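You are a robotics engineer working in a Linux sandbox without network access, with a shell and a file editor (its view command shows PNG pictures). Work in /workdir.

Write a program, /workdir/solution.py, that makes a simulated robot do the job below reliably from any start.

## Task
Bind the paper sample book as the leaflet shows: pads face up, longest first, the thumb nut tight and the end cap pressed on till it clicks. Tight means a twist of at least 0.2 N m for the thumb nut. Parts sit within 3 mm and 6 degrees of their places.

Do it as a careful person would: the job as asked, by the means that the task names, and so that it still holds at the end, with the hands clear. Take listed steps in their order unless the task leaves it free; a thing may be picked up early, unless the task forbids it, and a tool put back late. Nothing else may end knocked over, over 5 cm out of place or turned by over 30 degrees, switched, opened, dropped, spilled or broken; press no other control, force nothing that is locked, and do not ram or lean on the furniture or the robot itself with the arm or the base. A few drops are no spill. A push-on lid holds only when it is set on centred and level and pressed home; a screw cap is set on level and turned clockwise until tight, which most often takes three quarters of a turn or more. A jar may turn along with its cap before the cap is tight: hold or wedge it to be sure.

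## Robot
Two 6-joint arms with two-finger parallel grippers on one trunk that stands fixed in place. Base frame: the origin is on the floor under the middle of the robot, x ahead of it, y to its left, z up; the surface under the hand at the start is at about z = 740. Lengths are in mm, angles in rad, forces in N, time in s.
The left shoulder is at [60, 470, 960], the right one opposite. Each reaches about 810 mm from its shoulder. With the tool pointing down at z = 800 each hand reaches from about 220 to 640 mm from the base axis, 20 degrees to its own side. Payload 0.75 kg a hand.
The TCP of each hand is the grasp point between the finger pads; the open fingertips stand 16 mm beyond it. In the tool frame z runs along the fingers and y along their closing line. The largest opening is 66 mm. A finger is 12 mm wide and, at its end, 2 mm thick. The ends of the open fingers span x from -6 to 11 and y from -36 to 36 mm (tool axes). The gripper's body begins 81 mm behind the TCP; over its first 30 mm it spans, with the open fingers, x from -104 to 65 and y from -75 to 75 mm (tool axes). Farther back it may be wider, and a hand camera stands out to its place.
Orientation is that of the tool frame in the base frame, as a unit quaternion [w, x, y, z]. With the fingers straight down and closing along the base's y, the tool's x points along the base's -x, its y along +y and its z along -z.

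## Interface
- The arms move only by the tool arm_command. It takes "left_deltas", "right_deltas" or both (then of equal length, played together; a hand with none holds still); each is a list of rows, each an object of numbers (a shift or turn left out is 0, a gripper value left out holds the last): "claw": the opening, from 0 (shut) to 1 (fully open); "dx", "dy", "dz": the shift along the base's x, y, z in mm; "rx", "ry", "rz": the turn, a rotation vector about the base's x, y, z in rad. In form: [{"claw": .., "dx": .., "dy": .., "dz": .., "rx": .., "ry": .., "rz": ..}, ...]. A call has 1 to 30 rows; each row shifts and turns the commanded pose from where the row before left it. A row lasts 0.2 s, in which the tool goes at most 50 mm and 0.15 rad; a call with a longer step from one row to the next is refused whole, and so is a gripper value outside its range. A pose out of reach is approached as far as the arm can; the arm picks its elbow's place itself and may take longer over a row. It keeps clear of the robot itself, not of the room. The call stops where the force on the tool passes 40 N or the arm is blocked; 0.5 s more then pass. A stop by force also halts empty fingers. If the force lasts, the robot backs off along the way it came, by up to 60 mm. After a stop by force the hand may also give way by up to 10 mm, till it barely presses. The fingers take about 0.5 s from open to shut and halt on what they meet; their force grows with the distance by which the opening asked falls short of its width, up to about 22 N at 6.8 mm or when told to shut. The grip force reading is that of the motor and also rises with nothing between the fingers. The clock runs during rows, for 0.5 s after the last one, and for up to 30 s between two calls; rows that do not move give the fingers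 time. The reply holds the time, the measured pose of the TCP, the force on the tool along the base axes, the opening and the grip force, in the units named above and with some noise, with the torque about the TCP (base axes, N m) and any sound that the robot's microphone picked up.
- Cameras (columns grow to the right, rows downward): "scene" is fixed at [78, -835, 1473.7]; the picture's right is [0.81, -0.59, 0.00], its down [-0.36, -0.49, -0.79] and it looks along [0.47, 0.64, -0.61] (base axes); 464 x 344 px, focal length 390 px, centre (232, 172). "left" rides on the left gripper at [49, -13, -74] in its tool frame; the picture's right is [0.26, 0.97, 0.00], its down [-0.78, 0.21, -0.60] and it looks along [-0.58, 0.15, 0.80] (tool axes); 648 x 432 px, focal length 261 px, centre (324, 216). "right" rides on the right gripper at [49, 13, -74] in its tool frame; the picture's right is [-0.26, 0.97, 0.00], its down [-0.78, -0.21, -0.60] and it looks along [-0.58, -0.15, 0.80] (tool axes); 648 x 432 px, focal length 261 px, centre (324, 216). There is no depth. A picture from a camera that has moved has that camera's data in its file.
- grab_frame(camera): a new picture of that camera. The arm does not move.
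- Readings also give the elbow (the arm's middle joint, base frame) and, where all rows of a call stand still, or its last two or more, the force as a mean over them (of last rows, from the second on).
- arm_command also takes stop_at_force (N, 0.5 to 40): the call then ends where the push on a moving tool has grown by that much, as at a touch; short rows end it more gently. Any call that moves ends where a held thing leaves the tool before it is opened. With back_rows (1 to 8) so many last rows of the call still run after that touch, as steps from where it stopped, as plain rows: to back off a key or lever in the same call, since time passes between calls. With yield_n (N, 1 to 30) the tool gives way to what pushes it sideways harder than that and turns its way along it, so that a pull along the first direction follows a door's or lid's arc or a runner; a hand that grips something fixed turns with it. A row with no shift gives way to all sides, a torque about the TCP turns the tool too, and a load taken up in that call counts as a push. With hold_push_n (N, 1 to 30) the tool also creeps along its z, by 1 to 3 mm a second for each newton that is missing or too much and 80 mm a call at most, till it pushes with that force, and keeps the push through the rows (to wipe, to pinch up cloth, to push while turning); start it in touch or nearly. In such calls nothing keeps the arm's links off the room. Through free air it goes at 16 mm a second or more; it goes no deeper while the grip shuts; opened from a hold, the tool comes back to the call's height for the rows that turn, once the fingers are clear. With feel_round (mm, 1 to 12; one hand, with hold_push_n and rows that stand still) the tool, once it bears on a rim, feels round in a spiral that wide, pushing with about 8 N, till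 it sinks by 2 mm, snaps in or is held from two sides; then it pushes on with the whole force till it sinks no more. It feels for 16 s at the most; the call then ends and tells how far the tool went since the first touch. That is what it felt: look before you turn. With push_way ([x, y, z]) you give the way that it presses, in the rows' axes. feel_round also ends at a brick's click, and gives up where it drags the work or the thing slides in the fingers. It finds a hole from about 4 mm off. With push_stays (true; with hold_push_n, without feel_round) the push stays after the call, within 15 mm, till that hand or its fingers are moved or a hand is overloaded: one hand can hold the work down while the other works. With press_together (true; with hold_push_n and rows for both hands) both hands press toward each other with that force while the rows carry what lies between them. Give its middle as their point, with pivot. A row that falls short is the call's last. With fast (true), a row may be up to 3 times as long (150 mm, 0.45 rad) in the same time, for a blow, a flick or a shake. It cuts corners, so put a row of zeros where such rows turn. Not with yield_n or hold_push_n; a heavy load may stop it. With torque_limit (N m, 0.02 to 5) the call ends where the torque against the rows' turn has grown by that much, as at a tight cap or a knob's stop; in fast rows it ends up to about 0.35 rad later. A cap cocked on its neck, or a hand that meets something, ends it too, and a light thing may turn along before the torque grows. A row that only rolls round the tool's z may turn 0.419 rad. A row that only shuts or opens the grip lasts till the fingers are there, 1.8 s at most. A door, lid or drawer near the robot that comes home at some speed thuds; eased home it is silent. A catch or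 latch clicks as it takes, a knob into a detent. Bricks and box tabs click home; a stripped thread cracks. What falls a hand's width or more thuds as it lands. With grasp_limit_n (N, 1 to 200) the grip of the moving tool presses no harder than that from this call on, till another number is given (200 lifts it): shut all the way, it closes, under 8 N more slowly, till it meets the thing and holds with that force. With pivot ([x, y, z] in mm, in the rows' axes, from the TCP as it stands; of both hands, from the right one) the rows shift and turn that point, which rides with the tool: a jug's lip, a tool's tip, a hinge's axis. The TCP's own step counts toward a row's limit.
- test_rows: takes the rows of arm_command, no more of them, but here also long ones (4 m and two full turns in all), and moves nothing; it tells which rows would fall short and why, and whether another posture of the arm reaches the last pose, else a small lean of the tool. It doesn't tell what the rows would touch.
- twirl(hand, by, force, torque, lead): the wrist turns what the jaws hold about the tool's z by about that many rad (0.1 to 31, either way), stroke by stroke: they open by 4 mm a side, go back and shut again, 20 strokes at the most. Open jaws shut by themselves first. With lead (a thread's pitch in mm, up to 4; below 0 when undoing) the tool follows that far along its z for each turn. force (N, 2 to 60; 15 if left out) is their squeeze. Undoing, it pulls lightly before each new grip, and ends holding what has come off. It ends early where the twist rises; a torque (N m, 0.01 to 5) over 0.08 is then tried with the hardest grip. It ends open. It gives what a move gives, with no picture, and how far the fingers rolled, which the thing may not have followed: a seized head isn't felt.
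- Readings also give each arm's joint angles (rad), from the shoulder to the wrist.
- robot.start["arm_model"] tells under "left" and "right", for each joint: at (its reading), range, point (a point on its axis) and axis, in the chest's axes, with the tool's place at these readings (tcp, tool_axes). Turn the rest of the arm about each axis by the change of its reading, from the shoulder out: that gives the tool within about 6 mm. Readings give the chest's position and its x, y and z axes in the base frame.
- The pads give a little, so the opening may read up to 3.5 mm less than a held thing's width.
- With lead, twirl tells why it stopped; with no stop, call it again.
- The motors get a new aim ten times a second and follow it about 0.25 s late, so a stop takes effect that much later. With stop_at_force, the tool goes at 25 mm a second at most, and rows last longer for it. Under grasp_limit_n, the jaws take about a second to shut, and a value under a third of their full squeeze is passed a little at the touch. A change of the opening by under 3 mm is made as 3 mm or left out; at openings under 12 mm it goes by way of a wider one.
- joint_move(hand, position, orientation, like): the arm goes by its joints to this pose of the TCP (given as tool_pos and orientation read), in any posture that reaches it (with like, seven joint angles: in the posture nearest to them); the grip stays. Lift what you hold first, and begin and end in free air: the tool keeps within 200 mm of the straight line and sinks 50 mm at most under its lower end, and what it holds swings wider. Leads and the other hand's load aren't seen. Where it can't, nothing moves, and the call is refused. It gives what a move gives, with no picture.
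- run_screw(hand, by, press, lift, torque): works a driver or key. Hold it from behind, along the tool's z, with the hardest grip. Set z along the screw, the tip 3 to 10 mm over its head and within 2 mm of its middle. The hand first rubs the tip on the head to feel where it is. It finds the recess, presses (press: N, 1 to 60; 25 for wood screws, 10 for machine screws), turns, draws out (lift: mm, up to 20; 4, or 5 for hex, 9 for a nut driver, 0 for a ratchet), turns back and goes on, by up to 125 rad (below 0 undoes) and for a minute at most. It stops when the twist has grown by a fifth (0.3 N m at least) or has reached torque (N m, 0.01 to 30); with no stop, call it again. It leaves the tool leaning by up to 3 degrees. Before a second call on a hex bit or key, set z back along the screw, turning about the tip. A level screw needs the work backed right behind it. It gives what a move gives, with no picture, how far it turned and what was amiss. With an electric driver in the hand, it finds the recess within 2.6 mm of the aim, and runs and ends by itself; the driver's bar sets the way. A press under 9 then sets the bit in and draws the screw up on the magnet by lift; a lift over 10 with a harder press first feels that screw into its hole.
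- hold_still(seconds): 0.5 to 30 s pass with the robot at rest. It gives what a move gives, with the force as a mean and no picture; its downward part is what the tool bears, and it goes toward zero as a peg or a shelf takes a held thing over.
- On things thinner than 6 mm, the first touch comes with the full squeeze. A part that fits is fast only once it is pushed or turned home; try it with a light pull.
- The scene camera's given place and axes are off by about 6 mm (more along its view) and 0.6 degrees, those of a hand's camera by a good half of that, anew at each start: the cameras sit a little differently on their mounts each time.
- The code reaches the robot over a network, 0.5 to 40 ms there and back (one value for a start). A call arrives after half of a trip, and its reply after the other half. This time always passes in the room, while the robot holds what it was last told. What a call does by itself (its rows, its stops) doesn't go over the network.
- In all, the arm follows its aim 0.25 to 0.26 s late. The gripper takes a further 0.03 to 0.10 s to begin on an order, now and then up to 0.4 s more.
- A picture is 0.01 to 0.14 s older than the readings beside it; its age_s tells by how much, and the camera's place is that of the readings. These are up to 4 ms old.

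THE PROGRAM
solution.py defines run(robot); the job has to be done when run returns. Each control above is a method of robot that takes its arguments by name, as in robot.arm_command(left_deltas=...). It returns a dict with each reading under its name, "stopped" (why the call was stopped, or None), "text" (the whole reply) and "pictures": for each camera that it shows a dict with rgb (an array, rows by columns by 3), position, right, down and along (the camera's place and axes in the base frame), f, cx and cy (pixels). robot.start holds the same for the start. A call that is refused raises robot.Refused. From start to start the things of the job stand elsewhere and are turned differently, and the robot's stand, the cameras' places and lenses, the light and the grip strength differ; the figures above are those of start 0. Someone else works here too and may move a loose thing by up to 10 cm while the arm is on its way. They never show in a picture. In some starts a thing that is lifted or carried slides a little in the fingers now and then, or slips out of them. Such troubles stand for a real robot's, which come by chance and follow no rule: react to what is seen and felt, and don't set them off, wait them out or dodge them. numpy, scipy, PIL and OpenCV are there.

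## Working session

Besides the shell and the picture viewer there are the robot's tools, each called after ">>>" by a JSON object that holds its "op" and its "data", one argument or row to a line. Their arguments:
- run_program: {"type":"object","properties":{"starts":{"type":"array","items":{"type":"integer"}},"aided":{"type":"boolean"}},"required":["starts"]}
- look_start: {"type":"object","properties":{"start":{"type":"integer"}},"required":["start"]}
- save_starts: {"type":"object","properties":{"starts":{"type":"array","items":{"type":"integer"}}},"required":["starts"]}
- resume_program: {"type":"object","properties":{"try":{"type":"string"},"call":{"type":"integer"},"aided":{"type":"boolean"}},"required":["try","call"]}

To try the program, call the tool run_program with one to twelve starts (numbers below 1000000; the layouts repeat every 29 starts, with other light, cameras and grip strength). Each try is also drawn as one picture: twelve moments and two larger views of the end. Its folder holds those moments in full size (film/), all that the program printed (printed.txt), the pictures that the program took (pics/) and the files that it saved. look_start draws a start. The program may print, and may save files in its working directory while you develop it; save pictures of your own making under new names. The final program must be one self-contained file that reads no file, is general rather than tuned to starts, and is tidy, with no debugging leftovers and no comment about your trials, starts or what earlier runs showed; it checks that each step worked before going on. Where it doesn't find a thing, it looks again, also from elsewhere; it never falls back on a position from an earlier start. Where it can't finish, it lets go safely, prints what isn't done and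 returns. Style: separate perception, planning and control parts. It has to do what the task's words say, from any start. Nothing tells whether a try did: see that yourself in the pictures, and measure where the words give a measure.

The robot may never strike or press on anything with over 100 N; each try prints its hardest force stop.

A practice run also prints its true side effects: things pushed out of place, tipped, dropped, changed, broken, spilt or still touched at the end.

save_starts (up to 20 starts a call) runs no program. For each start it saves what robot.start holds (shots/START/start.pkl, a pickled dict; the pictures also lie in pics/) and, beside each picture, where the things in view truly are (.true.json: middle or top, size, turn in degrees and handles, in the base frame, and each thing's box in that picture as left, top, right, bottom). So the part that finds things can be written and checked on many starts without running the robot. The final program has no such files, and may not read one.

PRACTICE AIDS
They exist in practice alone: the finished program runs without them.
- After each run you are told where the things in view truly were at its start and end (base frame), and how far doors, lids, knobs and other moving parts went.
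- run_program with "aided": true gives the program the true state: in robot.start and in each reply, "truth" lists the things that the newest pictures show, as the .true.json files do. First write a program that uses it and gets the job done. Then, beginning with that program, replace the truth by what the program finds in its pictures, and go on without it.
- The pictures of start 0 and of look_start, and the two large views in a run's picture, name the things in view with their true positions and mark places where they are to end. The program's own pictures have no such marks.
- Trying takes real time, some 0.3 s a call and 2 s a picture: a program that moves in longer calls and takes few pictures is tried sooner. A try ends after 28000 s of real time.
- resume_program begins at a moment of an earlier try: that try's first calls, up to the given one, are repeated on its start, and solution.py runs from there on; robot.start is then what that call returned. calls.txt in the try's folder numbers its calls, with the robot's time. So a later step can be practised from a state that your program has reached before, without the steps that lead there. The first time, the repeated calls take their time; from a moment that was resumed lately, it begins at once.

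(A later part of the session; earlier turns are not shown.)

```bash
cd /workdir; cat src/p40_world.py src/p45_eyes.py src/p60_control.py
```

```text
class World:
    """Where the things are and how the arms truly stand: one Kalman filter, fed with sightings.

    Each arm has the errors of Chain.corrected; the last six change as the arm moves about.
    """

    ARM_SPREAD = np.array([0.02, 0.03, 0.03, 0.05, 0.03, 0.07] + [4.0] * 3 + [0.012, 0.012, 0.0] + [2.0] * 2
                          + [0.4] * 3 + [0.002] * 3 + [0.45] * 3 + [0.003] * 3)
    UNKNOWN = np.array([60.0] * 3 + [0.6] * 3)
    MODEL_ERROR = np.array([0.1] * 3 + [0.0015] * 3)
    BLUR = 0.003  # rad by which a thing may look too big or too small, and so too near or too far

    def __init__(self, chains):
        self.nominal = chains
        self.errors = {hand: np.zeros(26) for hand in chains}
        self.mounts = {}
        self.postures = {}
        self.poses = {}
        self.fallen = set()  # parts that may lie any way up
        self.floors = {**dict.fromkeys(PARTS, TABLE), **dict.fromkeys(SLABS[:-1], REST), STAND: TABLE + BASE}  # the likeliest
        self.slots = {hand: np.arange(26) + 26 * k for k, hand in enumerate(chains)}
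        self.slots.update({thing: np.arange(6) + 26 * len(chains) + 6 * k for k, thing in enumerate(THINGS)})
        self.P = np.diag(np.r_[np.tile(self.ARM_SPREAD, len(chains)), np.tile(self.UNKNOWN, len(THINGS))] ** 2)

    def chain(self, hand):
        return self.nominal[hand].corrected(self.errors[hand])

    def camera(self, hand):
        return self.chain(hand).tool(self.postures[hand]) @ self.mounts[hand]

    def moved(self, hand, q):
        """The arm looks from a new posture: what was learned about the last spot fades."""
        keep = np.exp(-length(q - self.postures.get(hand, q)) / 0.8 - 0.03)
        self.postures[hand] = q
        local = self.slots[hand][20:]
        self.errors[hand][20:] *= keep
        self.P[local] *= keep
        self.P[:, local] *= keep
        self.P[local, local] += (1.0 - keep ** 2) * self.ARM_SPREAD[20:] ** 2

    def put(self, thing, T, spread):
        """Starts anew with a thing at about this pose."""
        slot = self.slots[thing]
        self.poses[thing] = T
        self.P[slot], self.P[:, slot] = 0.0, 0.0
        self.P[slot, slot] = np.square(spread)

    def loosen(self, thing, spread):
        slot = self.slots[thing]
        self.P[slot, slot] += np.square(spread)

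    def forget(self, thing):
        self.poses.pop(thing, None)

    def dependence(self, hand, thing, T):
        """How the pose in which a thing appears to the camera depends on the filter's state."""
        q = self.postures[hand]
        held = inverse(self.chain(hand).tool(q)) @ T
        H = np.zeros((6, len(self.P)))
        H[:, self.slots[thing]] = np.eye(6)
        for column, step in zip(self.slots[hand], np.eye(26) * 1e-4):
            H[:, column] = -1e4 * difference(self.nominal[hand].corrected(self.errors[hand] + step).tool(q) @ held, T)
        return H

    def spread(self, hand, thing):
        H = self.dependence(hand, thing, self.poses[thing])
        return np.sqrt(np.diag(H @ self.P @ H.T))

    def correct(self, H, surprise, R, gate=np.inf):
        """A Kalman step, unless the surprise is beyond the gate."""
        S = H @ self.P @ H.T + R
        if surprise @ np.linalg.solve(S, surprise) > gate:
            return False
        gain = np.linalg.solve(S, H @ self.P).T
        step = gain @ surprise
        self.P -= gain @ H @ self.P
        self.P = (self.P + self.P.T) / 2
        for hand in self.errors:
            self.errors[hand] += step[self.slots[hand]]
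        for thing in self.poses:
            self.poses[thing] = nudged(self.poses[thing], step[self.slots[thing]])
        return True

    def observe(self, hand, thing, sighting):
        """Takes in a sighting; where it contradicts what was known, the thing has moved."""
        noise = np.linalg.inv(sighting.information + np.diag(self.UNKNOWN ** -2.0))
        R = noise + np.diag(self.MODEL_ERROR ** 2)
        H = self.dependence(hand, thing, sighting.pose)
        seen = sighting.pose
        ray = carry(seen, thing.body.middle) - self.camera(hand)[:3, 3]
        R[:3, :3] += np.outer(ray, ray) * (ray @ ray) * self.BLUR ** 2 / thing.size[:2].prod()
        if thing in self.poses and (thing.body.round or thing is PLATE):
            self.poses[thing] = thing.twin(self.poses[thing], seen)
        if thing not in self.poses or not self.correct(
                H, difference(seen, self.poses[thing]) + noise @ sighting.pull, R, 45.0):
            own = self.slots[hand]  # or else the arm is not quite as thought
            self.P[own, own] += (thing in self.poses) * (np.repeat([0.1, 0.0, 2.0], [14, 6, 6]) * self.ARM_SPREAD) ** 2
            self.put(thing, seen, self.UNKNOWN)
            self.correct(H, noise @ sighting.pull, R)
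        for known in self.poses:
            self.settle(known)

    def settle(self, thing):
        """A thing that may well lie level on the table or on a rest does so, and the stand always."""
        slot, rows = self.slots[thing], np.eye(len(self.P))
        gate = np.inf if thing is STAND else 14.0
        axis = self.poses[thing][:3, 2]
        rest = unit(axis * [1, 1, 0]) if thing.body.round and abs(axis[2]) < 0.7 else np.sign(axis[2]) * UP
        if self.P[slot[3], slot[3]] > 0.002 ** 2:
            if not self.correct(rows[slot[3:5]], np.cross(axis, rest)[:2], np.eye(2) * 0.001 ** 2, gate):
                return
        floor, unsure = self.floors[thing], thing is PLATE or thing in self.fallen
        for z, doubt in ((floor, 2.5 if unsure else np.inf), (TABLE + REST - floor, 1.0)):
            if 0.2 ** 2 < self.P[slot[2], slot[2]] < doubt ** 2:
                foot = carry(self.poses[thing], thing.hull())[:, 2].min() if rest[2] < 1.0 else self.poses[thing][2, 3]
                self.correct(rows[slot[2:3]], np.array([z - foot]), np.eye(1) * 0.15 ** 2, gate)


class Eyes:
    """Takes pictures and keeps the world up to date: loose things, held parts and bound ones."""

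    def __init__(self, robot, world, arms):
        self.robot, self.world, self.arms = robot, world, arms
        self.bound = {}  # part: its pose on the stand
        self.floor = Floor()
        self.rails = np.zeros((0, 3))  # points on the rests near the part in work
        self.shots, self.whites = {}, {}
        for hand, arm in arms.items():
            shot = self.shots[hand] = robot.start["pictures"][hand]
            white = np.percentile(shot["rgb"][:150], 70, axis=(0, 1)).astype(np.float32)
            picture = Picture(shot, from_axes([shot["right"], shot["down"], shot["along"]], shot["position"]), white)
            self.whites[hand] = [picture.balance()]
            world.mounts[hand] = inverse(picture.fit_fingers(arm.tool(), arm.opening).pose) @ picture.camera

    def places(self):
        """All known (thing, pose) pairs."""
        poses = dict(self.world.poses)
        if STAND in poses:
            poses.update({part: poses[STAND] @ T for part, T in self.bound.items()})
        poses.update({arm.held: arm.tool() @ arm.grip for arm in self.arms.values() if arm.held})
        return list(poses.items())

    def look_of(self, thing):
        slabs = [part for part in self.bound if part in SLABS]
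        return loaded_stand(slabs[-1]) if thing is STAND and slabs else thing

    def screens(self, thing, arm, tool=None):
        """Gives, for a pose of the thing, the things that may hide it from this arm's camera."""
        fixed = [(arm.held, (arm.tool() if tool is None else tool) @ arm.grip)] if arm.held not in (None, thing) else []
        if thing is STAND:
            return lambda T: fixed + [(part, T @ seat) for part, seat in self.bound.items()]
        fixed += [(other, T) for other, T in self.places() if other is not thing and (other is STAND or other in self.bound)]
        return lambda T: fixed

    def view(self, arm):
        view = View(self.shots[arm.hand], arm.tool() @ self.world.mounts[arm.hand])
        view.mask_fingers(arm.tool(), arm.opening)
        return view

    def picture(self, arm):
        hand = arm.hand
        arm.come_to_rest()
        shot = self.robot.grab_frame(camera=hand)["pictures"][hand]
        self.world.moved(hand, arm.q)
        picture = Picture(shot, self.world.camera(hand), np.median(self.whites[hand], axis=0))
        picture.mask_fingers(arm.tool(), arm.opening)
        if not arm.held:
            self.whites[hand].append(picture.balance())
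        return picture

    def expected(self, arm, picture, thing):
        """A fit of a thing near where it is thought to be."""
        look, screens = self.look_of(thing), self.screens(thing, arm)
        spread = np.minimum(self.world.spread(arm.hand, thing) + np.repeat([2.0, 0.01], 3), np.repeat([12.0, 0.15], 3))
        sighting = picture.fit(look, self.world.poses[thing], spread, screens)
        return picture.facing(look, sighting, screens, thing in self.world.fallen)

    def accept(self, arm, picture, thing, sighting):
        self.world.observe(arm.hand, thing, sighting)
        picture.camera = self.world.camera(arm.hand)

    def locate(self, arm, picture, thing, strict=False, shown=0.1):
        """Looks for a loose thing where it was and then in the whole picture, if that share of it should show there."""
        look, sighting, fallen = self.look_of(thing), None, thing in self.world.fallen
        if thing in self.world.poses:
            if picture.shows(carry(self.world.poses[thing], thing.body.rim)).mean() < shown:
                return False
            sighting = self.expected(arm, picture, thing)
        if fallen or not (sighting and (sighting.sure or sighting.score > 0.85)):
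            elsewhere = picture.search(look, self.screens(thing, arm), 0.72 if strict and look is thing else 0.3, fallen)
            if elsewhere and thing is STAND and thing in self.world.poses:
                turned = abs(wrap(heading(elsewhere.pose) - heading(self.world.poses[thing])))
                elsewhere = elsewhere if turned < 2.4 else None  # else its ends are mixed up
            if elsewhere and not (sighting and sighting.merit > elsewhere.merit - 0.03):
                sighting = elsewhere
        if not (sighting and (sighting.sure if strict else sighting.fair)):
            return False
        self.accept(arm, picture, thing, sighting)
        return True

    def survey(self, arm, picture, things):
        for thing in things:
            if thing not in self.bound and all(thing is not other.held for other in self.arms.values()):
                self.locate(arm, picture, thing, strict=True, shown=0.6)

    def confirm(self, arm, picture, thing):
        """Takes in a thing where it shows about where it was; tells whether it does."""
        sighting = self.expected(arm, picture, thing)
        seen = bool(sighting and sighting.share > 0.06 and sighting.score > 0.75 - 0.15 * sighting.marks)
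        if seen:
            self.accept(arm, picture, thing, sighting)
        return seen

    def follow_stand(self, arm, picture, pushed=(0.0, 0.0)):
        """Takes in where the stand has got to, which a part on its post may have pushed; tells whether it shows."""
        far = length(pushed)
        if far > 1.5:
            self.world.poses[STAND] = self.world.poses[STAND] @ shift(*pushed)
        self.world.loosen(STAND, [0.7, 0.7, 0.0, 0.0, 0.0, 0.01 + far / 100.0])
        return self.confirm(arm, picture, STAND)

    def measure_grip(self, arm, picture):
        """Finds how the held part sits in the fingers; only a clearly better fit shows that it has slid or turned."""
        part, tool = arm.held, arm.tool()
        pivot = tool @ shift(*FINGERTIP)
        kept, slid = [0.3] * 3 + [0.005] * 3, [2.5, 0.8, 2.5, 0.015, 0.02 if part.body.round else 0.06, 0.015]
        trials = [(np.zeros(3), kept), (np.zeros(3), slid)]
        if not part.body.round:
            trials += [((0.0, pitch, 0.0), slid) for pitch in (0.2, -0.2, 0.45, -0.45, 0.75, -0.75, 1.1, -1.1)]
            trials += [(yaw * arm.grip[:3, 2], [2.5, 1.5, 2.5, 0.04, 0.06, 0.04]) for yaw in (0.06, -0.06, 0.14, -0.14)]
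        best = None
        for turn, spread in trials:
            guess = pivot @ pose(rotation(turn)) @ inverse(pivot) @ tool @ arm.grip
            sighting = picture.fit(part, guess, spread, self.screens(part, arm), tool[:3, :3])
            if sighting and (not best or sighting.score > best.score + 0.08 and sighting.merit > best.merit):
                best = sighting
            if best and best.score > (0.92 if spread is kept else 0.8):
                break
        if best and best.fair:
            arm.grip = inverse(tool) @ best.pose
        return bool(best and best.fair)

    def on_stand(self, arm, picture, part, guess, spread):
        """A sighting of a part near a guess, if there is one; both are in the stand's frame."""
        stand = self.world.poses[STAND]
        sighting = picture.fit(part, stand @ guess, spread, self.screens(part, arm))
        return replace(sighting, pose=inverse(stand) @ sighting.pose) if sighting and sighting.score > 0.45 else None


# =============================================================================
# Control: one soft arm, moved to true poses with its joints' friction made up for.
# =============================================================================

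ROW_TIME = 0.2
# Per joint: how far the command lies beyond the joint at rest, and the half width of its friction band.
FRICTION = np.array([[0.0, 2.5], [-20.0, 18.0], [-5.0, 4.5], [0.0, 3.0], [-3.0, 3.5], [0.0, 3.0]]) * 1e-3
SLIP = np.array([1.5, 2.0, 3.5, 3.0, 3.5, 3.0]) * 1e-3  # how far from that a joint may come to rest


class Dropped(Exception):
    """The held part has left the fingers."""


class Arm:
    def __init__(self, robot, hand, world):
        self.robot, self.hand, self.world = robot, hand, world
        self.nominal = world.nominal[hand]
        self.held, self.grip = None, None  # the part in the fingers and its pose in the tool frame
        self.heard = ""
        self.lag = FRICTION.copy()
        self.lag_doubt = np.array([np.diag(d) ** 2 for d in ([2, 1], [8, 4], [4, 1.5], [2, 1], [3, 1], [2, 1])]) * 1e-6
        self.read(robot.start)
        self.command = self.nominal.tool(self.q)
        self.synced = False  # whether the robot's commanded pose is known to be that
        self.swaying = False

    def read(self, reply):
        """Takes as joint angles those that best agree with both the read angles and the read tool pose."""
        w, x, y, z = reply[self.hand + "_orientation"]
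        read = pose(Rotation.from_quat([x, y, z, w]).as_matrix(), reply[self.hand + "_tool_pos"])
        q = self.nominal.angles(reply[self.hand + "_joint angles"])
        weights = np.repeat([1 / 0.15, 1 / 0.0007], 3)
        A = np.vstack([self.nominal.jacobian(q) * weights[:, None], np.eye(6) / 0.0006])
        b = np.r_[difference(read, self.nominal.tool(q)) * weights, np.zeros(6)]
        self.q = q + np.linalg.lstsq(A, b, rcond=None)[0]
        self.opening = reply[self.hand + "_grip_width"]
        self.reply = reply
        self.heard += str(reply.get("heard", ""))

    def take(self, reply, guided=False):
        """Takes in the reply to a motion, which the robot may have guided by force; tells whether it ran through."""
        self.read(reply)
        if reply["stopped"] or guided:
            self.command, self.synced = self.nominal.tool(self.q), False
        if self.held and self.opening < min(self.held.size[:2]) - 8.0:
            raise Dropped(self)
        return not reply["stopped"]

    @property
    def chain(self):
        return self.world.chain(self.hand)

    def tool(self):
        return self.chain.tool(self.q)

    def aim(self, q, way):
        return q + self.lag[:, 0] + way * self.lag[:, 1]

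    def learn(self, aim, way):
        """Updates the friction model from where a free move has ended."""
        for j, doubt in enumerate(self.lag_doubt):
            doubt += np.diag([0.0005, 0.0]) ** 2
            if way[j]:
                h = np.array([1.0, way[j]])
                variance = h @ doubt @ h + SLIP[j] ** 2
                surprise = np.clip(aim[j] - self.q[j] - h @ self.lag[j], -3.0 * variance ** 0.5, 3.0 * variance ** 0.5)
                gain = doubt @ h / variance
                self.lag[j] += gain * surprise
                doubt -= np.outer(gain, h @ doubt)
        self.lag[:, 1] = np.clip(self.lag[:, 1], 0.4 * FRICTION[:, 1], 2.0 * FRICTION[:, 1])

    def swing(self, q, splits=2):
        """Goes by the joints to a posture; this also sets the commanded pose anew."""
        way = np.where(np.abs(q - self.q) > 0.02, np.sign(q - self.q), 0.0)
        way[1] = -1.0 * way.any()  # the shoulder may end on either side of its friction: rather too high than too low
        aim = np.clip(self.aim(q, way), *self.nominal.limits.T)
        command, far = self.nominal.tool(aim), np.abs(q - self.q)[1:3].sum()
        x, y, z, w = Rotation.from_matrix(command[:3, :3]).as_quat().tolist()
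        try:
            reply = self.robot.joint_move(hand=self.hand, position=command[:3, 3].tolist(), orientation=[w, x, y, z],
                                          like=self.nominal.reading(aim))
        except self.robot.Refused:
            return splits > 0 and self.swing((self.q + q) / 2, splits - 1) and self.swing(q, splits - 1)
        self.command, self.synced, self.swaying = command, True, True
        self.lag_doubt[:, 0, 0] += (0.5 * SLIP) ** 2
        self.lag_doubt[1] += (0.015 * far) ** 2 * np.array([[1.0, -0.7], [-0.7, 1.0]])
        return self.take(reply)

    def come_to_rest(self):
        if self.swaying:
            self.swaying = False
            self.take(self.robot.hold_still(seconds=0.5))

    def relax(self, push=0.0):
        """Takes the load off the joints' friction, but for a share of it by which the shoulder pushes down."""
        self.follow([self.q], False, push * np.eye(6)[1])

    def move(self, goal, speed=80.0, free=True):
        """Moves the tool along a straight line; free tells that it should touch nothing."""
        chain, start = self.chain, self.tool()
        gap = difference(goal, start)
        count = int(max(length(gap[:3]), 200.0 * length(gap[3:])) / (speed * ROW_TIME)) + 1
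        self.follow([chain.solve(blend(start, goal, (k + 1) / count))[0] for k in range(count)], free)
        return difference(self.tool(), goal)

    def turn(self, turns, speed=30.0, free=True):
        """Turns some joints and leaves the others to their friction, which is the finest way to move."""
        count = int(length(self.chain.jacobian(self.q)[:3] @ turns) / (speed * ROW_TIME)) + 1
        self.follow(list(np.linspace(self.q, self.q + turns, count + 1)[1:]), free)

    def roll(self, angle, step=0.14, **options):
        """Turns the last joint's command on, and no other; tells whether nothing stopped it."""
        step = step if self.synced else min(step, 0.14)
        count = int(abs(angle) / step) + 1
        row = dict(zip(("rx", "ry", "rz"), (self.command[:3, 2] * angle / count).tolist()))
        self.command = self.command @ spin(2, angle)
        return self.send([row] * count + [{"dz": 0.0}], **options)

    def twist(self):
        """The torque with which what is held resists a clockwise turn."""
        return -np.dot(self.reply[self.hand + "_ft_torque"], self.nominal.tool(self.q)[:3, 2])

    def press(self, force):
        """Pushes along the fingers for a while."""
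        self.send([{"dz": 0.0}] * 12, hold_push_n=force)

    def feel_round(self):
        """Feels in a small spiral for the place where what is held sinks."""
        self.send([{"dz": 0.0}] * 3, hold_push_n=8.0, feel_round=4.0, push_way=[0.0, 0.0, -1.0])

    def lower(self, drop, speed=20.0):
        """Lowers the tool by the shoulder alone."""
        self.turn(np.eye(6)[1] * -drop / self.chain.jacobian(self.q)[2, 1], speed, free=False)

    def turns_to(self, goal, point):
        """Turns of the shoulder and the wrist that put a point of the tool, and its roll, as at a goal pose."""
        chain, q, joints = self.chain, self.q.copy(), [1, 3, 4, 5]
        for _ in range(3):
            tool, J = chain.tool(q), chain.jacobian(q)
            J[:3] += np.cross(J[3:].T, tool[:3, :3] @ point).T
            miss = np.r_[carry(goal, point) - carry(tool, point), difference(goal, tool)[5]]
            q[joints] += np.linalg.solve(J[[0, 1, 2, 5]][:, joints], miss)
        return q - self.q

    def follow(self, postures, free, sense=0.0):
        """Goes through postures, one a row; sense tells which way joints that stay are to push."""
        if not self.synced:
            self.swing(self.q, 0)
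        steps = np.diff([self.q] + postures, axis=0)
        ways = np.where(np.abs(steps) > 3e-4 / len(steps), np.sign(steps), sense)
        aims = [self.aim(self.q, 0.8 * ways[0])] + [self.aim(q, way) for q, way in zip(postures, ways)]
        rows = []
        for aim in aims:
            command = self.nominal.tool(aim)
            step = difference(command, self.command)
            parts = int(max(length(step[:3]) / 49.0, length(step[3:]) / 0.148)) + 1
            rows += [dict(zip(("dx", "dy", "dz", "rx", "ry", "rz"), (step / parts).tolist()))] * parts
            self.command = command
        ended = self.send(rows + [{"dz": 0.0}])
        if ended and free and self.synced and self.nominal.solve(self.command)[1] > 20.0:
            self.learn(aims[-1], ways[-1])

    def send(self, rows, **options):
        """Plays rows; tells whether all of them ran."""
        self.swaying = False
        return all(self.take(self.robot.arm_command(**{self.hand + "_deltas": rows[first:first + 30]}, **options),
                             "hold_push_n" in options) for first in range(0, len(rows), 30))

    def set_opening(self, opening):
        for _ in range(2):  # fingertips that rub on something may halt the call, which then eases the arm
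            if self.send([{"claw": float(np.clip(opening / FULL_OPENING, 0.0, 1.0))}]):
                break
```

```bash
cd /workdir; cat src/p50_planning.py
```

```text
# =============================================================================
# Planning: grasps, clearance, routes for the parts, and places to look from.
# =============================================================================

HANDS = ("left", "right")
FULL_OPENING = 66.0
DOWN = pose(np.diag([-1.0, 1.0, -1.0]))  # fingers straight down, the camera toward -x
TIP_CORNERS = np.array([[7.7, 0.0, 15.8], [-2.5, 0.0, 15.0]])
HAND_BODY = np.array([[-104.0, -75.0, -220.0], [65.0, 75.0, -81.0]])
CAMERA_BODY = np.array([[45.0, -40.0, -81.0], [72.0, 40.0, -68.0]])
HAND_CORNERS = np.array([[0.0, 75, -81], [0, -75, -81], [55, 0, -65], [-104, 0, -111], [-28, 0, -81], [0, 36, 10], [0, -36, 10],
                         [0, 0, -200]])
TRUNK = (192.0, 866.0)  # the robot keeps its hands ahead of this x while they are below this z
HOVER = 45.0
NUT_GRIP = 20.5  # height of the TCP over the nut's underside as it is turned


@dataclass(eq=False)
class Grasp:
    tool: np.ndarray  # in the part's frame
    width: float
    cost: float
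    binding: bool  # whether the part can go on the posts in this grasp
    up: np.ndarray  # the part's direction that has to point up

    @property
    def opening(self):
        return min(FULL_OPENING, self.width + 18.0)


def grasps_for(part):
    """Edge grasps: the tool leans about its closing line, away from the camera's side if positive."""
    body, (long, wide, thick), middle = part.body, part.size, part.body.middle[2]
    if body.round:
        holds = [(0.0, turn, wide, True) for turn in np.arange(24) * np.pi / 12]
    else:
        spots = [3.0, POST_PITCH / 2] + ([25.0] if part is PLATE else [body.middle[0], body.high[0] - 14.0])
        holds = [(x, turn, wide, x in spots[:2]) for x in spots for turn in (0.0, np.pi)]
        holds += [(body.middle[0], turn, long, False) for turn in (-np.pi / 2, np.pi / 2) if long < 60.0]
    quarters = range(4) if body.round else (0, 2) if part.labelled else (0,)  # by which the part may have tumbled
    grasps = []
    for (x, turn, width, binding), quarter, lean in product(holds, quarters, np.arange(-0.8, 0.7, 0.2).round(1)):
        if quarter:
            depth, cost, binding = min(4.0, thick / 2 - 0.3), 2.0 * (0.8 - abs(lean)), False
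        else:
            depth = middle - (max(2.0, body.low[2] - 0.5) if body.round else 0.3)
            cost = 2.0 * (lean - 0.2 * (not body.round)) ** 2 + abs(x - body.middle[0]) / 60.0
            binding &= lean == 0.0 if body.round else abs(lean) < 0.5
        stance = shift(x, 0.0, middle) @ spin(2, turn) @ spin(1, quarter * np.pi / 2)
        aslant = spin(1, lean) @ DOWN @ shift(0.0 if body.round else -FINGERTIP[0])
        back = (-depth - carry(aslant, TIP_CORNERS)[:, 2].min()) / np.cos(lean)
        grasps.append(Grasp(stance @ aslant @ shift(z=-back), width, cost, binding, stance[:3, 2]))
    return grasps


def strain(chain, tools, reserve=14.0):
    """How near tool poses come to the arm's limits and singularities; infinite beyond them."""
    q, spare = chain.solve(tools)
    corners = HAND_CORNERS @ np.swapaxes(tools[..., :3, :3], -1, -2) + tools[..., None, :3, 3]
    apart = np.minimum((corners[..., ::2] - TRUNK).max(axis=-1).min(axis=-1),
                       length(tools[..., :2, 3] - chain.base[:2, 3]) - 215.0)
    room = np.minimum(q - chain.limits[:, 0], chain.limits[:, 1] - q)
    room[..., 4] = np.minimum(room[..., 4], q[..., 4] - 0.2)
    cost = (np.exp(-np.maximum(room, 0.0) / 0.15).sum(axis=-1) + np.exp(-np.maximum(spare, 0.0) / 30.0)
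            + np.exp(-np.maximum(apart, 0.0) / 15.0) + 0.2 * q[..., 3] ** 2)
    cost += sum(10.0 * (np.abs(q - barred)[..., :5].max(axis=-1) < 0.25) for barred in chain.barred)
    return np.where((room.min(axis=-1) > 0.025) & (spare > reserve) & (apart > 0.0) & (np.abs(q[..., 3]) < 2.0), cost, np.inf)


def clearance(tools, opening, points, shut=None, load=None):
    """Least distance from the hand at these poses to the points, the table and the leaflet at its back.

    The fingers count from their opening to shut; load is a held part and its pose in the tool frame.
    """
    tools = tools.reshape(-1, 4, 4)
    corners = np.array(list(product(*HAND_BODY.T)) + list(product(*CAMERA_BODY.T)))
    if load:
        corners = np.vstack([corners, carry(load[1], np.array(list(product(*zip(load[0].body.low, load[0].body.high)))))])
    corners = corners @ tools[:, :3, :3].transpose(0, 2, 1) + tools[:, None, :3, 3]
    height = corners[..., 2] - TABLE
    least = np.minimum(height, 0.8 * (735.0 + 0.7 * height - corners[..., 0])).min(axis=1)
    if len(points) == 0:
        return least

    def outside(box, spots):
        return np.maximum(box[0] - spots, spots - box[1]).max(axis=-1)

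    seen = (points.astype(np.float32) - tools[:, None, :3, 3]) @ tools[:, :3, :3]
    x, y, back = seen[..., 0], np.abs(seen[..., 1]), FINGERTIP[2] - seen[..., 2]
    inner = np.reshape(opening if shut is None else shut, (-1, 1)) / 2
    outer = np.reshape(opening, (-1, 1)) / 2 + 3.0
    fingers = np.max([-back, -3.0 - 0.36 * back - x, x - 8.0 - 0.2 * back, inner - y, y - outer - 0.43 * back], axis=0)
    gaps = [fingers, outside(HAND_BODY, seen), outside(CAMERA_BODY, seen)]
    if load:
        gaps.append(load[0].body.outside(carry(inverse(load[1]), seen)))
    return np.minimum(least, np.min(gaps, axis=(0, 2)))


def backed(tools, distance):
    return tools @ shift(z=-distance)


def sight(target, turn, lean, distance, angle=0.3):
    """A tool pose whose camera has the target at a distance, and at an angle from the fingers' direction."""
    ahead = np.array([49.0 - distance * np.sin(angle), 0.0, -75.0 + distance * np.cos(angle)])
    return shift(*target) @ spin(2, turn) @ spin(1, lean) @ DOWN @ shift(*-ahead)


def release_height(part, grip=None):
    """A part is let go just over its seat, with the fingertips clear of that and the hand clear of the tall post."""
    tips = 0.0 if grip is None else carry(inverse(grip), TIP_CORNERS)[:, 2].min()
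    return max(SEATS[part] + 1.5, 8.0) + max(0.0, -tips)


@dataclass
class Route:
    hand: str
    grasp: Grasp
    cost: float
    spot: np.ndarray = None  # where the part is put down on its way; None if it goes to the posts


@dataclass
class Pull:
    hand: str
    tool: np.ndarray  # with the fingertips on the part's top
    opening: float
    step: np.ndarray
    blocker: Thing  # what has to be taken out of the way first, if anything


class Planner:
    def __init__(self, world, eyes):
        self.world, self.eyes = world, eyes
        self.grasps = {part: grasps_for(part) for part in PARTS + [POST]}
        self.setbacks = {}  # part: routes that have failed on it where it lies
        self.overlooked = []

    def obstacles(self, without=(), near=None, within=260.0):
        places = [(thing, T) for thing, T in self.eyes.places() if thing not in (*without, *self.overlooked)]
        points = np.vstack([carry(T, solid.skin()) for thing, T in places for solid in thing.solids] + [np.zeros((0, 3))])
        return points if near is None else points[length(points[:, :2] - near[:2]) < within]

    def pick_costs(self, hand, part, T, points=None):
        """What each of a part's grasps costs a hand where the part lies at T, among obstacles if those are given."""
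        chain, grasps = self.world.chain(hand), self.grasps[part]
        held = np.array([grasp.tool for grasp in grasps])
        tools = T @ held
        costs = strain(chain, tools) + 0.3 * strain(chain, backed(tools, HOVER), 6.0) + [grasp.cost for grasp in grasps]
        upward = np.array([grasp.up for grasp in grasps]) @ T[2, :3]
        costs[upward < upward.max() - 0.02] = np.inf
        for failed in self.setbacks.get(part, []):
            alike = np.abs(held[:, :3, 1] @ failed.grasp.tool[:3, 1]) > 0.9
            costs += 2.0 * alike + 2.0 * (hand == failed.hand) + [grasp is failed.grasp for grasp in grasps]
        fit = np.flatnonzero(np.isfinite(costs))
        if len(fit) and points is not None:
            tools = tools[fit]
            openings, widths = np.array([[grasps[k].opening, grasps[k].width] for k in fit]).T
            foot = carry(T, part.hull())[:, 2].min()
            room = clearance(tools, openings, points if foot > REST - 6.0 else np.vstack([points, self.eyes.rails]), widths)
            tips = (tools[:, 2, :3] @ TIP_CORNERS.T).min(axis=1) + tools[:, 2, 3] - np.abs(tools[:, 2, 1]) * openings / 2
            sunk = np.maximum(0.0, min(TABLE, foot) - tips)
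            costs[fit] += np.where((room > 1.0) & (sunk < 2.6), 4.0 * np.exp(-np.abs(room) / 4.0) + 1.5 * sunk, np.inf)
        return costs

    def takers(self, part):
        """The hands that can take a part up where it lies."""
        T = self.world.poses[part]
        return [hand for hand in HANDS if np.isfinite(self.pick_costs(hand, part, T, self.obstacles([part], T[:3, 3]))).any()]

    def bind_costs(self, hand, part, stand):
        """What it costs a hand to bring a part down the posts in each of its grasps."""
        chain, grasps = self.world.chain(hand), self.grasps[part]
        held = np.array([grasp.tool for grasp in grasps])
        costs = np.where([grasp.binding for grasp in grasps], 0.0, np.inf)
        for height in (release_height(part), TALL_POST + 25.0):
            if part.body.round:
                costs += strain(chain, self.upright(hand, carry(stand, height * UP) + held[0, 2, 3] * UP, 0.0))
            else:
                costs += strain(chain, stand @ shift(z=height) @ held)
        if not part.body.round:
            costs += 1.5 * (held[:, 0, 0] > 0)  # the tall post is best seen on the camera's side
            costs += (held @ np.r_[FINGERTIP, 1.0])[:, 0] / 8.0  # a touch on the post tilts a part that is held far from it
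        return costs

    def upright(self, hand, point, roll):
        """The tool straight down at a point, with its last joint at the given angle."""
        T = shift(*point) @ DOWN
        return T @ spin(2, roll - self.world.chain(hand).solve(T)[0][5])

    def can_bind(self, hand, stand):
        return all(np.isfinite(self.bind_costs(hand, part, stand)).any() for part in (SLABS[0], PLATE, NUT))

    def route(self, part, hands, to_posts=True, favoured=None):
        """The cheapest way for one of the hands to take a part to the posts, or else to a handier spot."""
        stand, T, grasps = self.world.poses[STAND], self.world.poses[part], self.grasps[part]
        bonus = [2.0 * (grasp is favoured) for grasp in grasps]
        picks = {hand: self.pick_costs(hand, part, T, self.obstacles([part], T[:3, 3])) - bonus for hand in hands}
        routes = []
        for hand in hands if to_posts else ():
            costs = picks[hand] + self.bind_costs(hand, part, stand)
            routes.append(Route(hand, grasps[costs.argmin()], costs.min()))
        if all(route.cost > 12.0 for route in routes):
            spots, spot_costs = self.spots(part, T)
            for hand in hands:
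                for k in np.argsort(picks[hand])[:40]:
                    if 8.0 + picks[hand][k] < min([route.cost for route in routes] + [np.inf]) and len(spots):
                        cost, spot = self.landing(hand, part, inverse(grasps[k].tool), spots, spot_costs)
                        routes.append(Route(hand, grasps[k], 8.0 + picks[hand][k] + cost, spot))
        return min((route for route in routes if np.isfinite(route.cost)), key=lambda route: route.cost, default=None)

    def aside(self, arm):
        """Where to let go of the held part, as it now sits in the fingers; None if there is no room."""
        spots, costs = self.spots(arm.held, arm.tool())
        return self.landing(arm.hand, arm.held, arm.grip, spots, np.minimum(costs, 30.0))[1]

    def landing(self, hand, part, grip, spots, spot_costs):
        """The cost and the pose in which a hand best lets a part go on one of the spots.

        Where the hand cannot set it level, it stands tipped about the closing line and falls the rest.
        """
        hull, points, held = part.hull(), self.obstacles([part]), inverse(grip)
        steps = 9 if part.body.round else 6
        for tip in sorted(0.2 * np.arange(-steps, steps + 1), key=abs):
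            turn = pose(rotation(tip * grip[1, :3]))
            foot = hull[carry(turn, hull)[:, 2].argmin()]
            tipped = shift(*foot[:2]) @ turn @ shift(*-foot)
            tool = shift(z=TABLE) @ tipped @ held
            lift = max(0.0, TABLE - carry(tool, TIP_CORNERS)[:, 2].min(), 8.0 - clearance(tool, FULL_OPENING, [])[0])
            if lift < 5.0:
                poses = spots @ shift(z=lift) @ tipped
                costs = spot_costs + strain(self.world.chain(hand), poses @ held) + 4.0 * abs(tip) + lift / 3.0
                for k in np.argsort(costs)[:10]:
                    if np.isfinite(costs[k]) and clearance(poses[k] @ held, FULL_OPENING, points)[0] > 4.0:
                        return costs[k], poses[k]
        return np.inf, None

    def spots(self, part, near):
        """Free places on the table from which a hand can bind the part, and their costs."""
        body = part.body
        yaws = np.arange(12) * np.pi / 6
        spots = np.array([level(x, y, TABLE, yaw) for x in np.arange(260.0, 520.0, 24.0)
                          for y in np.arange(-480.0, 481.0, 24.0) for yaw in yaws]) @ shift(-body.middle[0])
        outline = body.skin()[::3] @ spots[:, :3, :3].transpose(0, 2, 1) + spots[:, None, :3, 3]
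        room = self.eyes.floor.room(outline, self.obstacles([part])).min(axis=1)
        spots, room = spots[room > 18.0], room[room > 18.0]
        costs = np.full(len(spots), np.inf)
        if STAND not in self.world.poses:
            return spots, costs
        for hand in HANDS:
            bind = self.bind_costs(hand, part, self.world.poses[STAND])
            bind = np.minimum(bind, bind.min() + 9.0)  # in another grasp the hand has to move it once more
            for k in np.argsort(bind)[:1 if body.round else None]:
                if np.isfinite(bind[k]):
                    grasp = self.grasps[part][k]
                    costs = np.minimum(costs, bind[k] + grasp.cost + strain(self.world.chain(hand), spots @ grasp.tool, 20.0))
        costs += 4.0 * np.exp(-(room - 22.0) / 15.0) + length(spots[:, :2, 3] - near[:2, 3]) / 500.0
        costs += 3.0 * np.exp(-(length(spots[:, :2, 3] - self.world.poses[STAND][:2, 3]) - 60.0) / 30.0)
        return spots, costs

    def fingertips_on(self, part):
        """The hand nearest to a part, and its pose with the fingertips on the part's top if it reaches there."""
        T = self.world.poses[part]
        top = carry(T, part.body.middle) + part.size[2] / 2 * UP
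        hand = min(HANDS, key=lambda h: length(top - self.world.nominal[h].base[:3, 3]))
        chain = self.world.chain(hand)
        outward = np.arctan2(*(top - chain.base[:3, 3])[1::-1])
        leans, turns = np.array(list(product(np.arange(-0.9, 0.0, 0.1), np.arange(-2, 4) * np.pi / 6))).T
        tools = shift(*top) @ spin(2, outward + turns) @ spin(1, leans) @ DOWN @ shift(*-TIP_CORNERS[0])
        costs = (3.0 * strain(chain, tools, 6.0) + strain(chain, shift(z=25.0) @ tools, 3.0) - leans + 0.5 * np.abs(turns)
                 + np.exp(-clearance(tools, 20.0, self.obstacles([part], top)) / 3.0))
        return hand, tools[costs.argmin()] if np.isfinite(costs.min()) else None

    def pull(self, part, staying=()):
        """For a part that no hand can take, or none in a useful grasp: how to slide it to a better place."""
        T, (hand, touch) = self.world.poses[part], self.fingertips_on(part)
        if touch is None:
            return None
        middle, rim = carry(T, part.body.middle), carry(T, part.body.rim[::3])
        on_rest, opening = rim[:, 2].min() > REST - 6.0, 0.0 if part.body.round else 20.0
        ways = unit(T[:3, 1] * [[1, 1, 0], [-1, -1, 0]]) if on_rest else circle(12)
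        loose = {other: carry(P, other.body.skin()) for other, P in self.world.poses.items()
                 if other not in (part, STAND, *staying)}

        def gaps(step, points):
            return part.body.outside(carry(inverse(T), points - step) * [1, 1, 0])

        options, least = [], 30.0 * bool(self.takers(part))
        for cleared, way in product(([], list(loose)), ways):
            points, cost = self.obstacles([part, *cleared], middle, 320.0), 4.0 * bool(cleared)
            for step in np.arange(8.0, 140.0, 8.0)[:, None] * way:
                hand_room = clearance(shift(*step) @ touch, opening, points[points[:, 2] > REST + 20.0])
                if hand_room[0] < 2.0 or (gaps(step, points) < np.minimum(6.0, gaps(0.0, points))).any():
                    break
                swept = (rim + step)[gaps(-step, rim) > 10.0]
                cost += 0.15 + (0.0 if on_rest else 0.3 * (self.eyes.floor.room(swept, points) < 3.0).sum())
                both = [self.pick_costs(hand, part, shift(*step - short * way) @ T, points).min() for short in (0.0, 7.0)]
                options.append((cost + max(both) + max(0.0, least - length(step)), step, cleared))
        cost, step, cleared = min(options, key=lambda option: option[0], default=(np.inf, None, []))
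        blocker = min(cleared, key=lambda other: min(gaps(k * step, loose[other]).min() for k in (0.5, 1.0)), default=None)
        return Pull(hand, touch, opening, step, blocker) if np.isfinite(cost) else None

    def hindered(self, part):
        """The tool poses that would take or slide a part, were the stand not there."""
        free = copy.copy(self)
        free.overlooked = [STAND, *self.eyes.bound]
        route = free.route(part, HANDS, False)
        if route:
            return np.array([backed(self.world.poses[part] @ route.grasp.tool, back) for back in (0.0, HOVER)])
        pull = free.pull(part)
        return pull and np.array([shift(*share * pull.step) @ pull.tool for share in (0.0, 0.5, 1.0)])

    def serves(self, stand, wanted, hands=HANDS):
        """Whether a stand at this pose is well within reach of one of the hands, and clear of any wanted tool poses."""
        near = min(length(stand[:2, 3] - self.world.nominal[hand].base[:2, 3]) for hand in hands)
        if wanted is None or near > 548.0:
            return near <= 548.0
        points = np.vstack([carry(stand, solid.skin()) for solid in STAND.solids])
        return (clearance(wanted, FULL_OPENING, points) >= np.minimum(20.0, clearance(wanted, FULL_OPENING, []))).all()

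    def drag(self, wanted, hands):
        """For a stand out of reach or in the way: a hand, its grasp on a post, the shift, and where the stand ends."""
        stand = self.world.poses[STAND]
        loose = self.obstacles([STAND, *self.eyes.bound], stand[:3, 3], 400.0)
        outline = STAND.body.rim[::4]
        options = []
        for x, way in product((0.0, POST_PITCH), circle(24)):
            T, cost = stand, 0.0
            for step in range(1, 30):
                tail = carry(T, np.array([x + 120.0, 0.0, 0.0]))
                post = carry(stand, np.array([x, 0.0, 0.0])) + 8.0 * step * way
                T = level(*post, np.arctan2(*(tail - post)[1::-1])) @ shift(-x)
                spots = carry(T, outline)
                swept = spots[STAND.body.outside(carry(inverse(stand), spots)) > 12.0]
                cost += 0.1 + 0.03 * (self.eyes.floor.room(swept, loose) < 3.0).sum()
                if self.serves(T, wanted, hands):
                    options.append((cost + abs(wrap(heading(T) - heading(stand))), x, 8.0 * step * way, T))
                    break
        stack = max([20.0] + [T[2, 3] + part.body.high[2] + 3.0 for part, T in self.eyes.bound.items()])
        for _, x, step, T in sorted(options, key=lambda option: option[0])[:20]:
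            if x > 0.0 and stack > SHORT_POST - 15.0:
                continue
            post, points, choices = stand @ shift(x, 0.0, stack), self.obstacles(), []
            points = points[POST.body.outside(carry(inverse(post), points)) > 1.0]
            for hand in HANDS:
                costs = self.pick_costs(hand, POST, post, points) + self.pick_costs(hand, POST, shift(*step) @ post)
                costs -= [3.0 * abs((post @ grasp.tool)[:3, 1] @ unit(step)) for grasp in self.grasps[POST]]  # a jaw pushes it
                choices.append((costs.min(), hand, self.grasps[POST][costs.argmin()]))
            cost, hand, grasp = min(choices, key=lambda choice: choice[0])
            if np.isfinite(cost) and any(self.can_bind(binder, T) for binder in hands):
                return hand, post @ grasp.tool, step, T
        return None

    def lifted(self, arm):
        """The tool pose that has a part just taken up in free air, off the posts if it hung on them."""
        tool, stand = arm.tool(), self.world.poses[STAND]
        posts = carry(inverse(tool @ arm.grip) @ stand, np.array([[0.0, 0.0, 0.0], [POST_PITCH, 0.0, 0.0]]))
        posts[:, 2] = arm.held.body.middle[2]
        if arm.held.body.outside(posts).min() < 0.0:
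            return shift(z=stand[2, 3] + TALL_POST + 20.0 - (tool @ arm.grip)[2, 3]) @ tool
        for inward in (0.0, 6.0, 12.0):
            lifted = shift(*inward * unit(arm.chain.base[:2, 3] - tool[:2, 3]), 35.0) @ tool
            if np.isfinite(strain(arm.chain, lifted)):
                break
        return lifted

    @staticmethod
    def raised(chain, tool, z, spare=6.0):
        """A tool pose lifted to a height, and drawn in as far as it must be to stay within reach."""
        T = shift(z=z - tool[2, 3]) @ tool
        T[:2, 3] += unit(chain.base[:2, 3] - T[:2, 3]) * max(0.0, spare - chain.solve(T)[1])
        return T

    def path(self, arm, goal):
        """Postures by which an arm gets to a goal posture without touching anything."""
        chain, points = arm.chain, self.obstacles([arm.held])
        load = arm.held and (arm.held, arm.grip)

        def room(a, b):
            postures = np.linspace(a, b, int(np.abs(b - a).max() / 0.07) + 2)
            from_ends = np.minimum(np.abs(postures - a), np.abs(postures - b))[:, :3].max(axis=1)
            postures[:, 1] += np.minimum(0.4 * from_ends, 0.05)  # under way the shoulder sags
            return clearance(np.array([chain.tool(q) for q in postures]), arm.opening, points, load=load).min()

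        def high(q, z):
            T = chain.tool(q)
            if T[2, 3] > z - 10.0:
                return q
            up = chain.solve(self.raised(chain, T, z, 20.0))[0]
            return up if np.abs(up - q)[[3, 5]].max() < 0.8 else np.r_[up[:3], q[3:]]

        wanted = min(25.0, room(arm.q, arm.q) - 3.0, room(goal, goal) - 3.0)
        for z in (0.0, 840.0, 890.0, 930.0, 970.0, 1020.0):
            first, last = high(arm.q, z), high(goal, z)
            for way in ([first, goal], [last, goal], [first, last, goal]):
                way = [b for a, b in zip([arm.q] + way, way) if a is not b]
                if all(room(a, b) >= wanted for a, b in zip([arm.q] + way, way)):
                    return way
        return way

    def views(self, arm, thing, near, tools=None, wide=False):
        """Tool poses from which a hand sees a thing well, the best and nearest to the pose near first."""
        chain, T = arm.chain, self.world.poses[thing]
        if tools is None:
            target = carry(T, np.array([14.0, 0.0, 50.0]) if thing is STAND else thing.body.middle)
            if near is not None and length(near[:2, 3] - target[:2]) < 90.0:
                target[:2] = (target[:2] + near[:2, 3]) / 2
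            tools = np.array([sight(target, turn, lean, distance) for turn in np.arange(12) * np.pi / 6
                              for lean in (0.3, 0.0, -0.3) for distance in ((260.0, 330.0) if wide else (150.0, 200.0, 280.0))])
            tools = tools if near is None or wide else np.vstack([[backed(near, HOVER)], tools])
        q = arm.q if near is None else chain.solve(near)[0]
        costs = 0.1 * strain(chain, tools) + 0.1 * length((chain.solve(tools)[0] - q) * [2, 2, 2, 1, 1, 1])
        load = arm.held and (arm.held, arm.grip)
        points = self.obstacles([arm.held], T[:3, 3], 400.0)
        view, rated = self.eyes.view(arm), []
        for k in np.argsort(costs)[:30]:
            if np.isfinite(costs[k]) and clearance(tools[k], arm.opening, points, load=load)[0] > 14.0:
                view.camera = tools[k] @ self.world.mounts[arm.hand]
                rated.append((costs[k] + view.doubt(self.eyes.look_of(thing), T, self.eyes.screens(thing, arm, tools[k])), k))
        return [tools[k] for _, k in sorted(rated)]

    def sweep(self, shifted=0.0, busy=()):
        """Hands and tool poses from which the whole table is seen, strip by strip; busy hands are the last choice."""
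        rows = (300.0, 400.0, 500.0, 600.0, 700.0)
        for usual, y, xs in (("left", 230.0, rows), ("right", -110.0, rows[::-1]), ("right", -460.0, rows)):
            for x in xs:
                target = np.array([x + shifted, y + shifted, TABLE])
                tools = np.array([sight(target, shifted / 150.0, lean, 410.0, 0.2) for lean in np.arange(0.2, -0.7, -0.1)])
                for hand in sorted(HANDS, key=lambda hand: (hand in busy, hand != usual)):
                    costs = strain(self.world.chain(hand), tools) + 0.15 * np.arange(len(tools))
                    if np.isfinite(costs.min()):
                        yield hand, tools[costs.argmin()]
                        break
```

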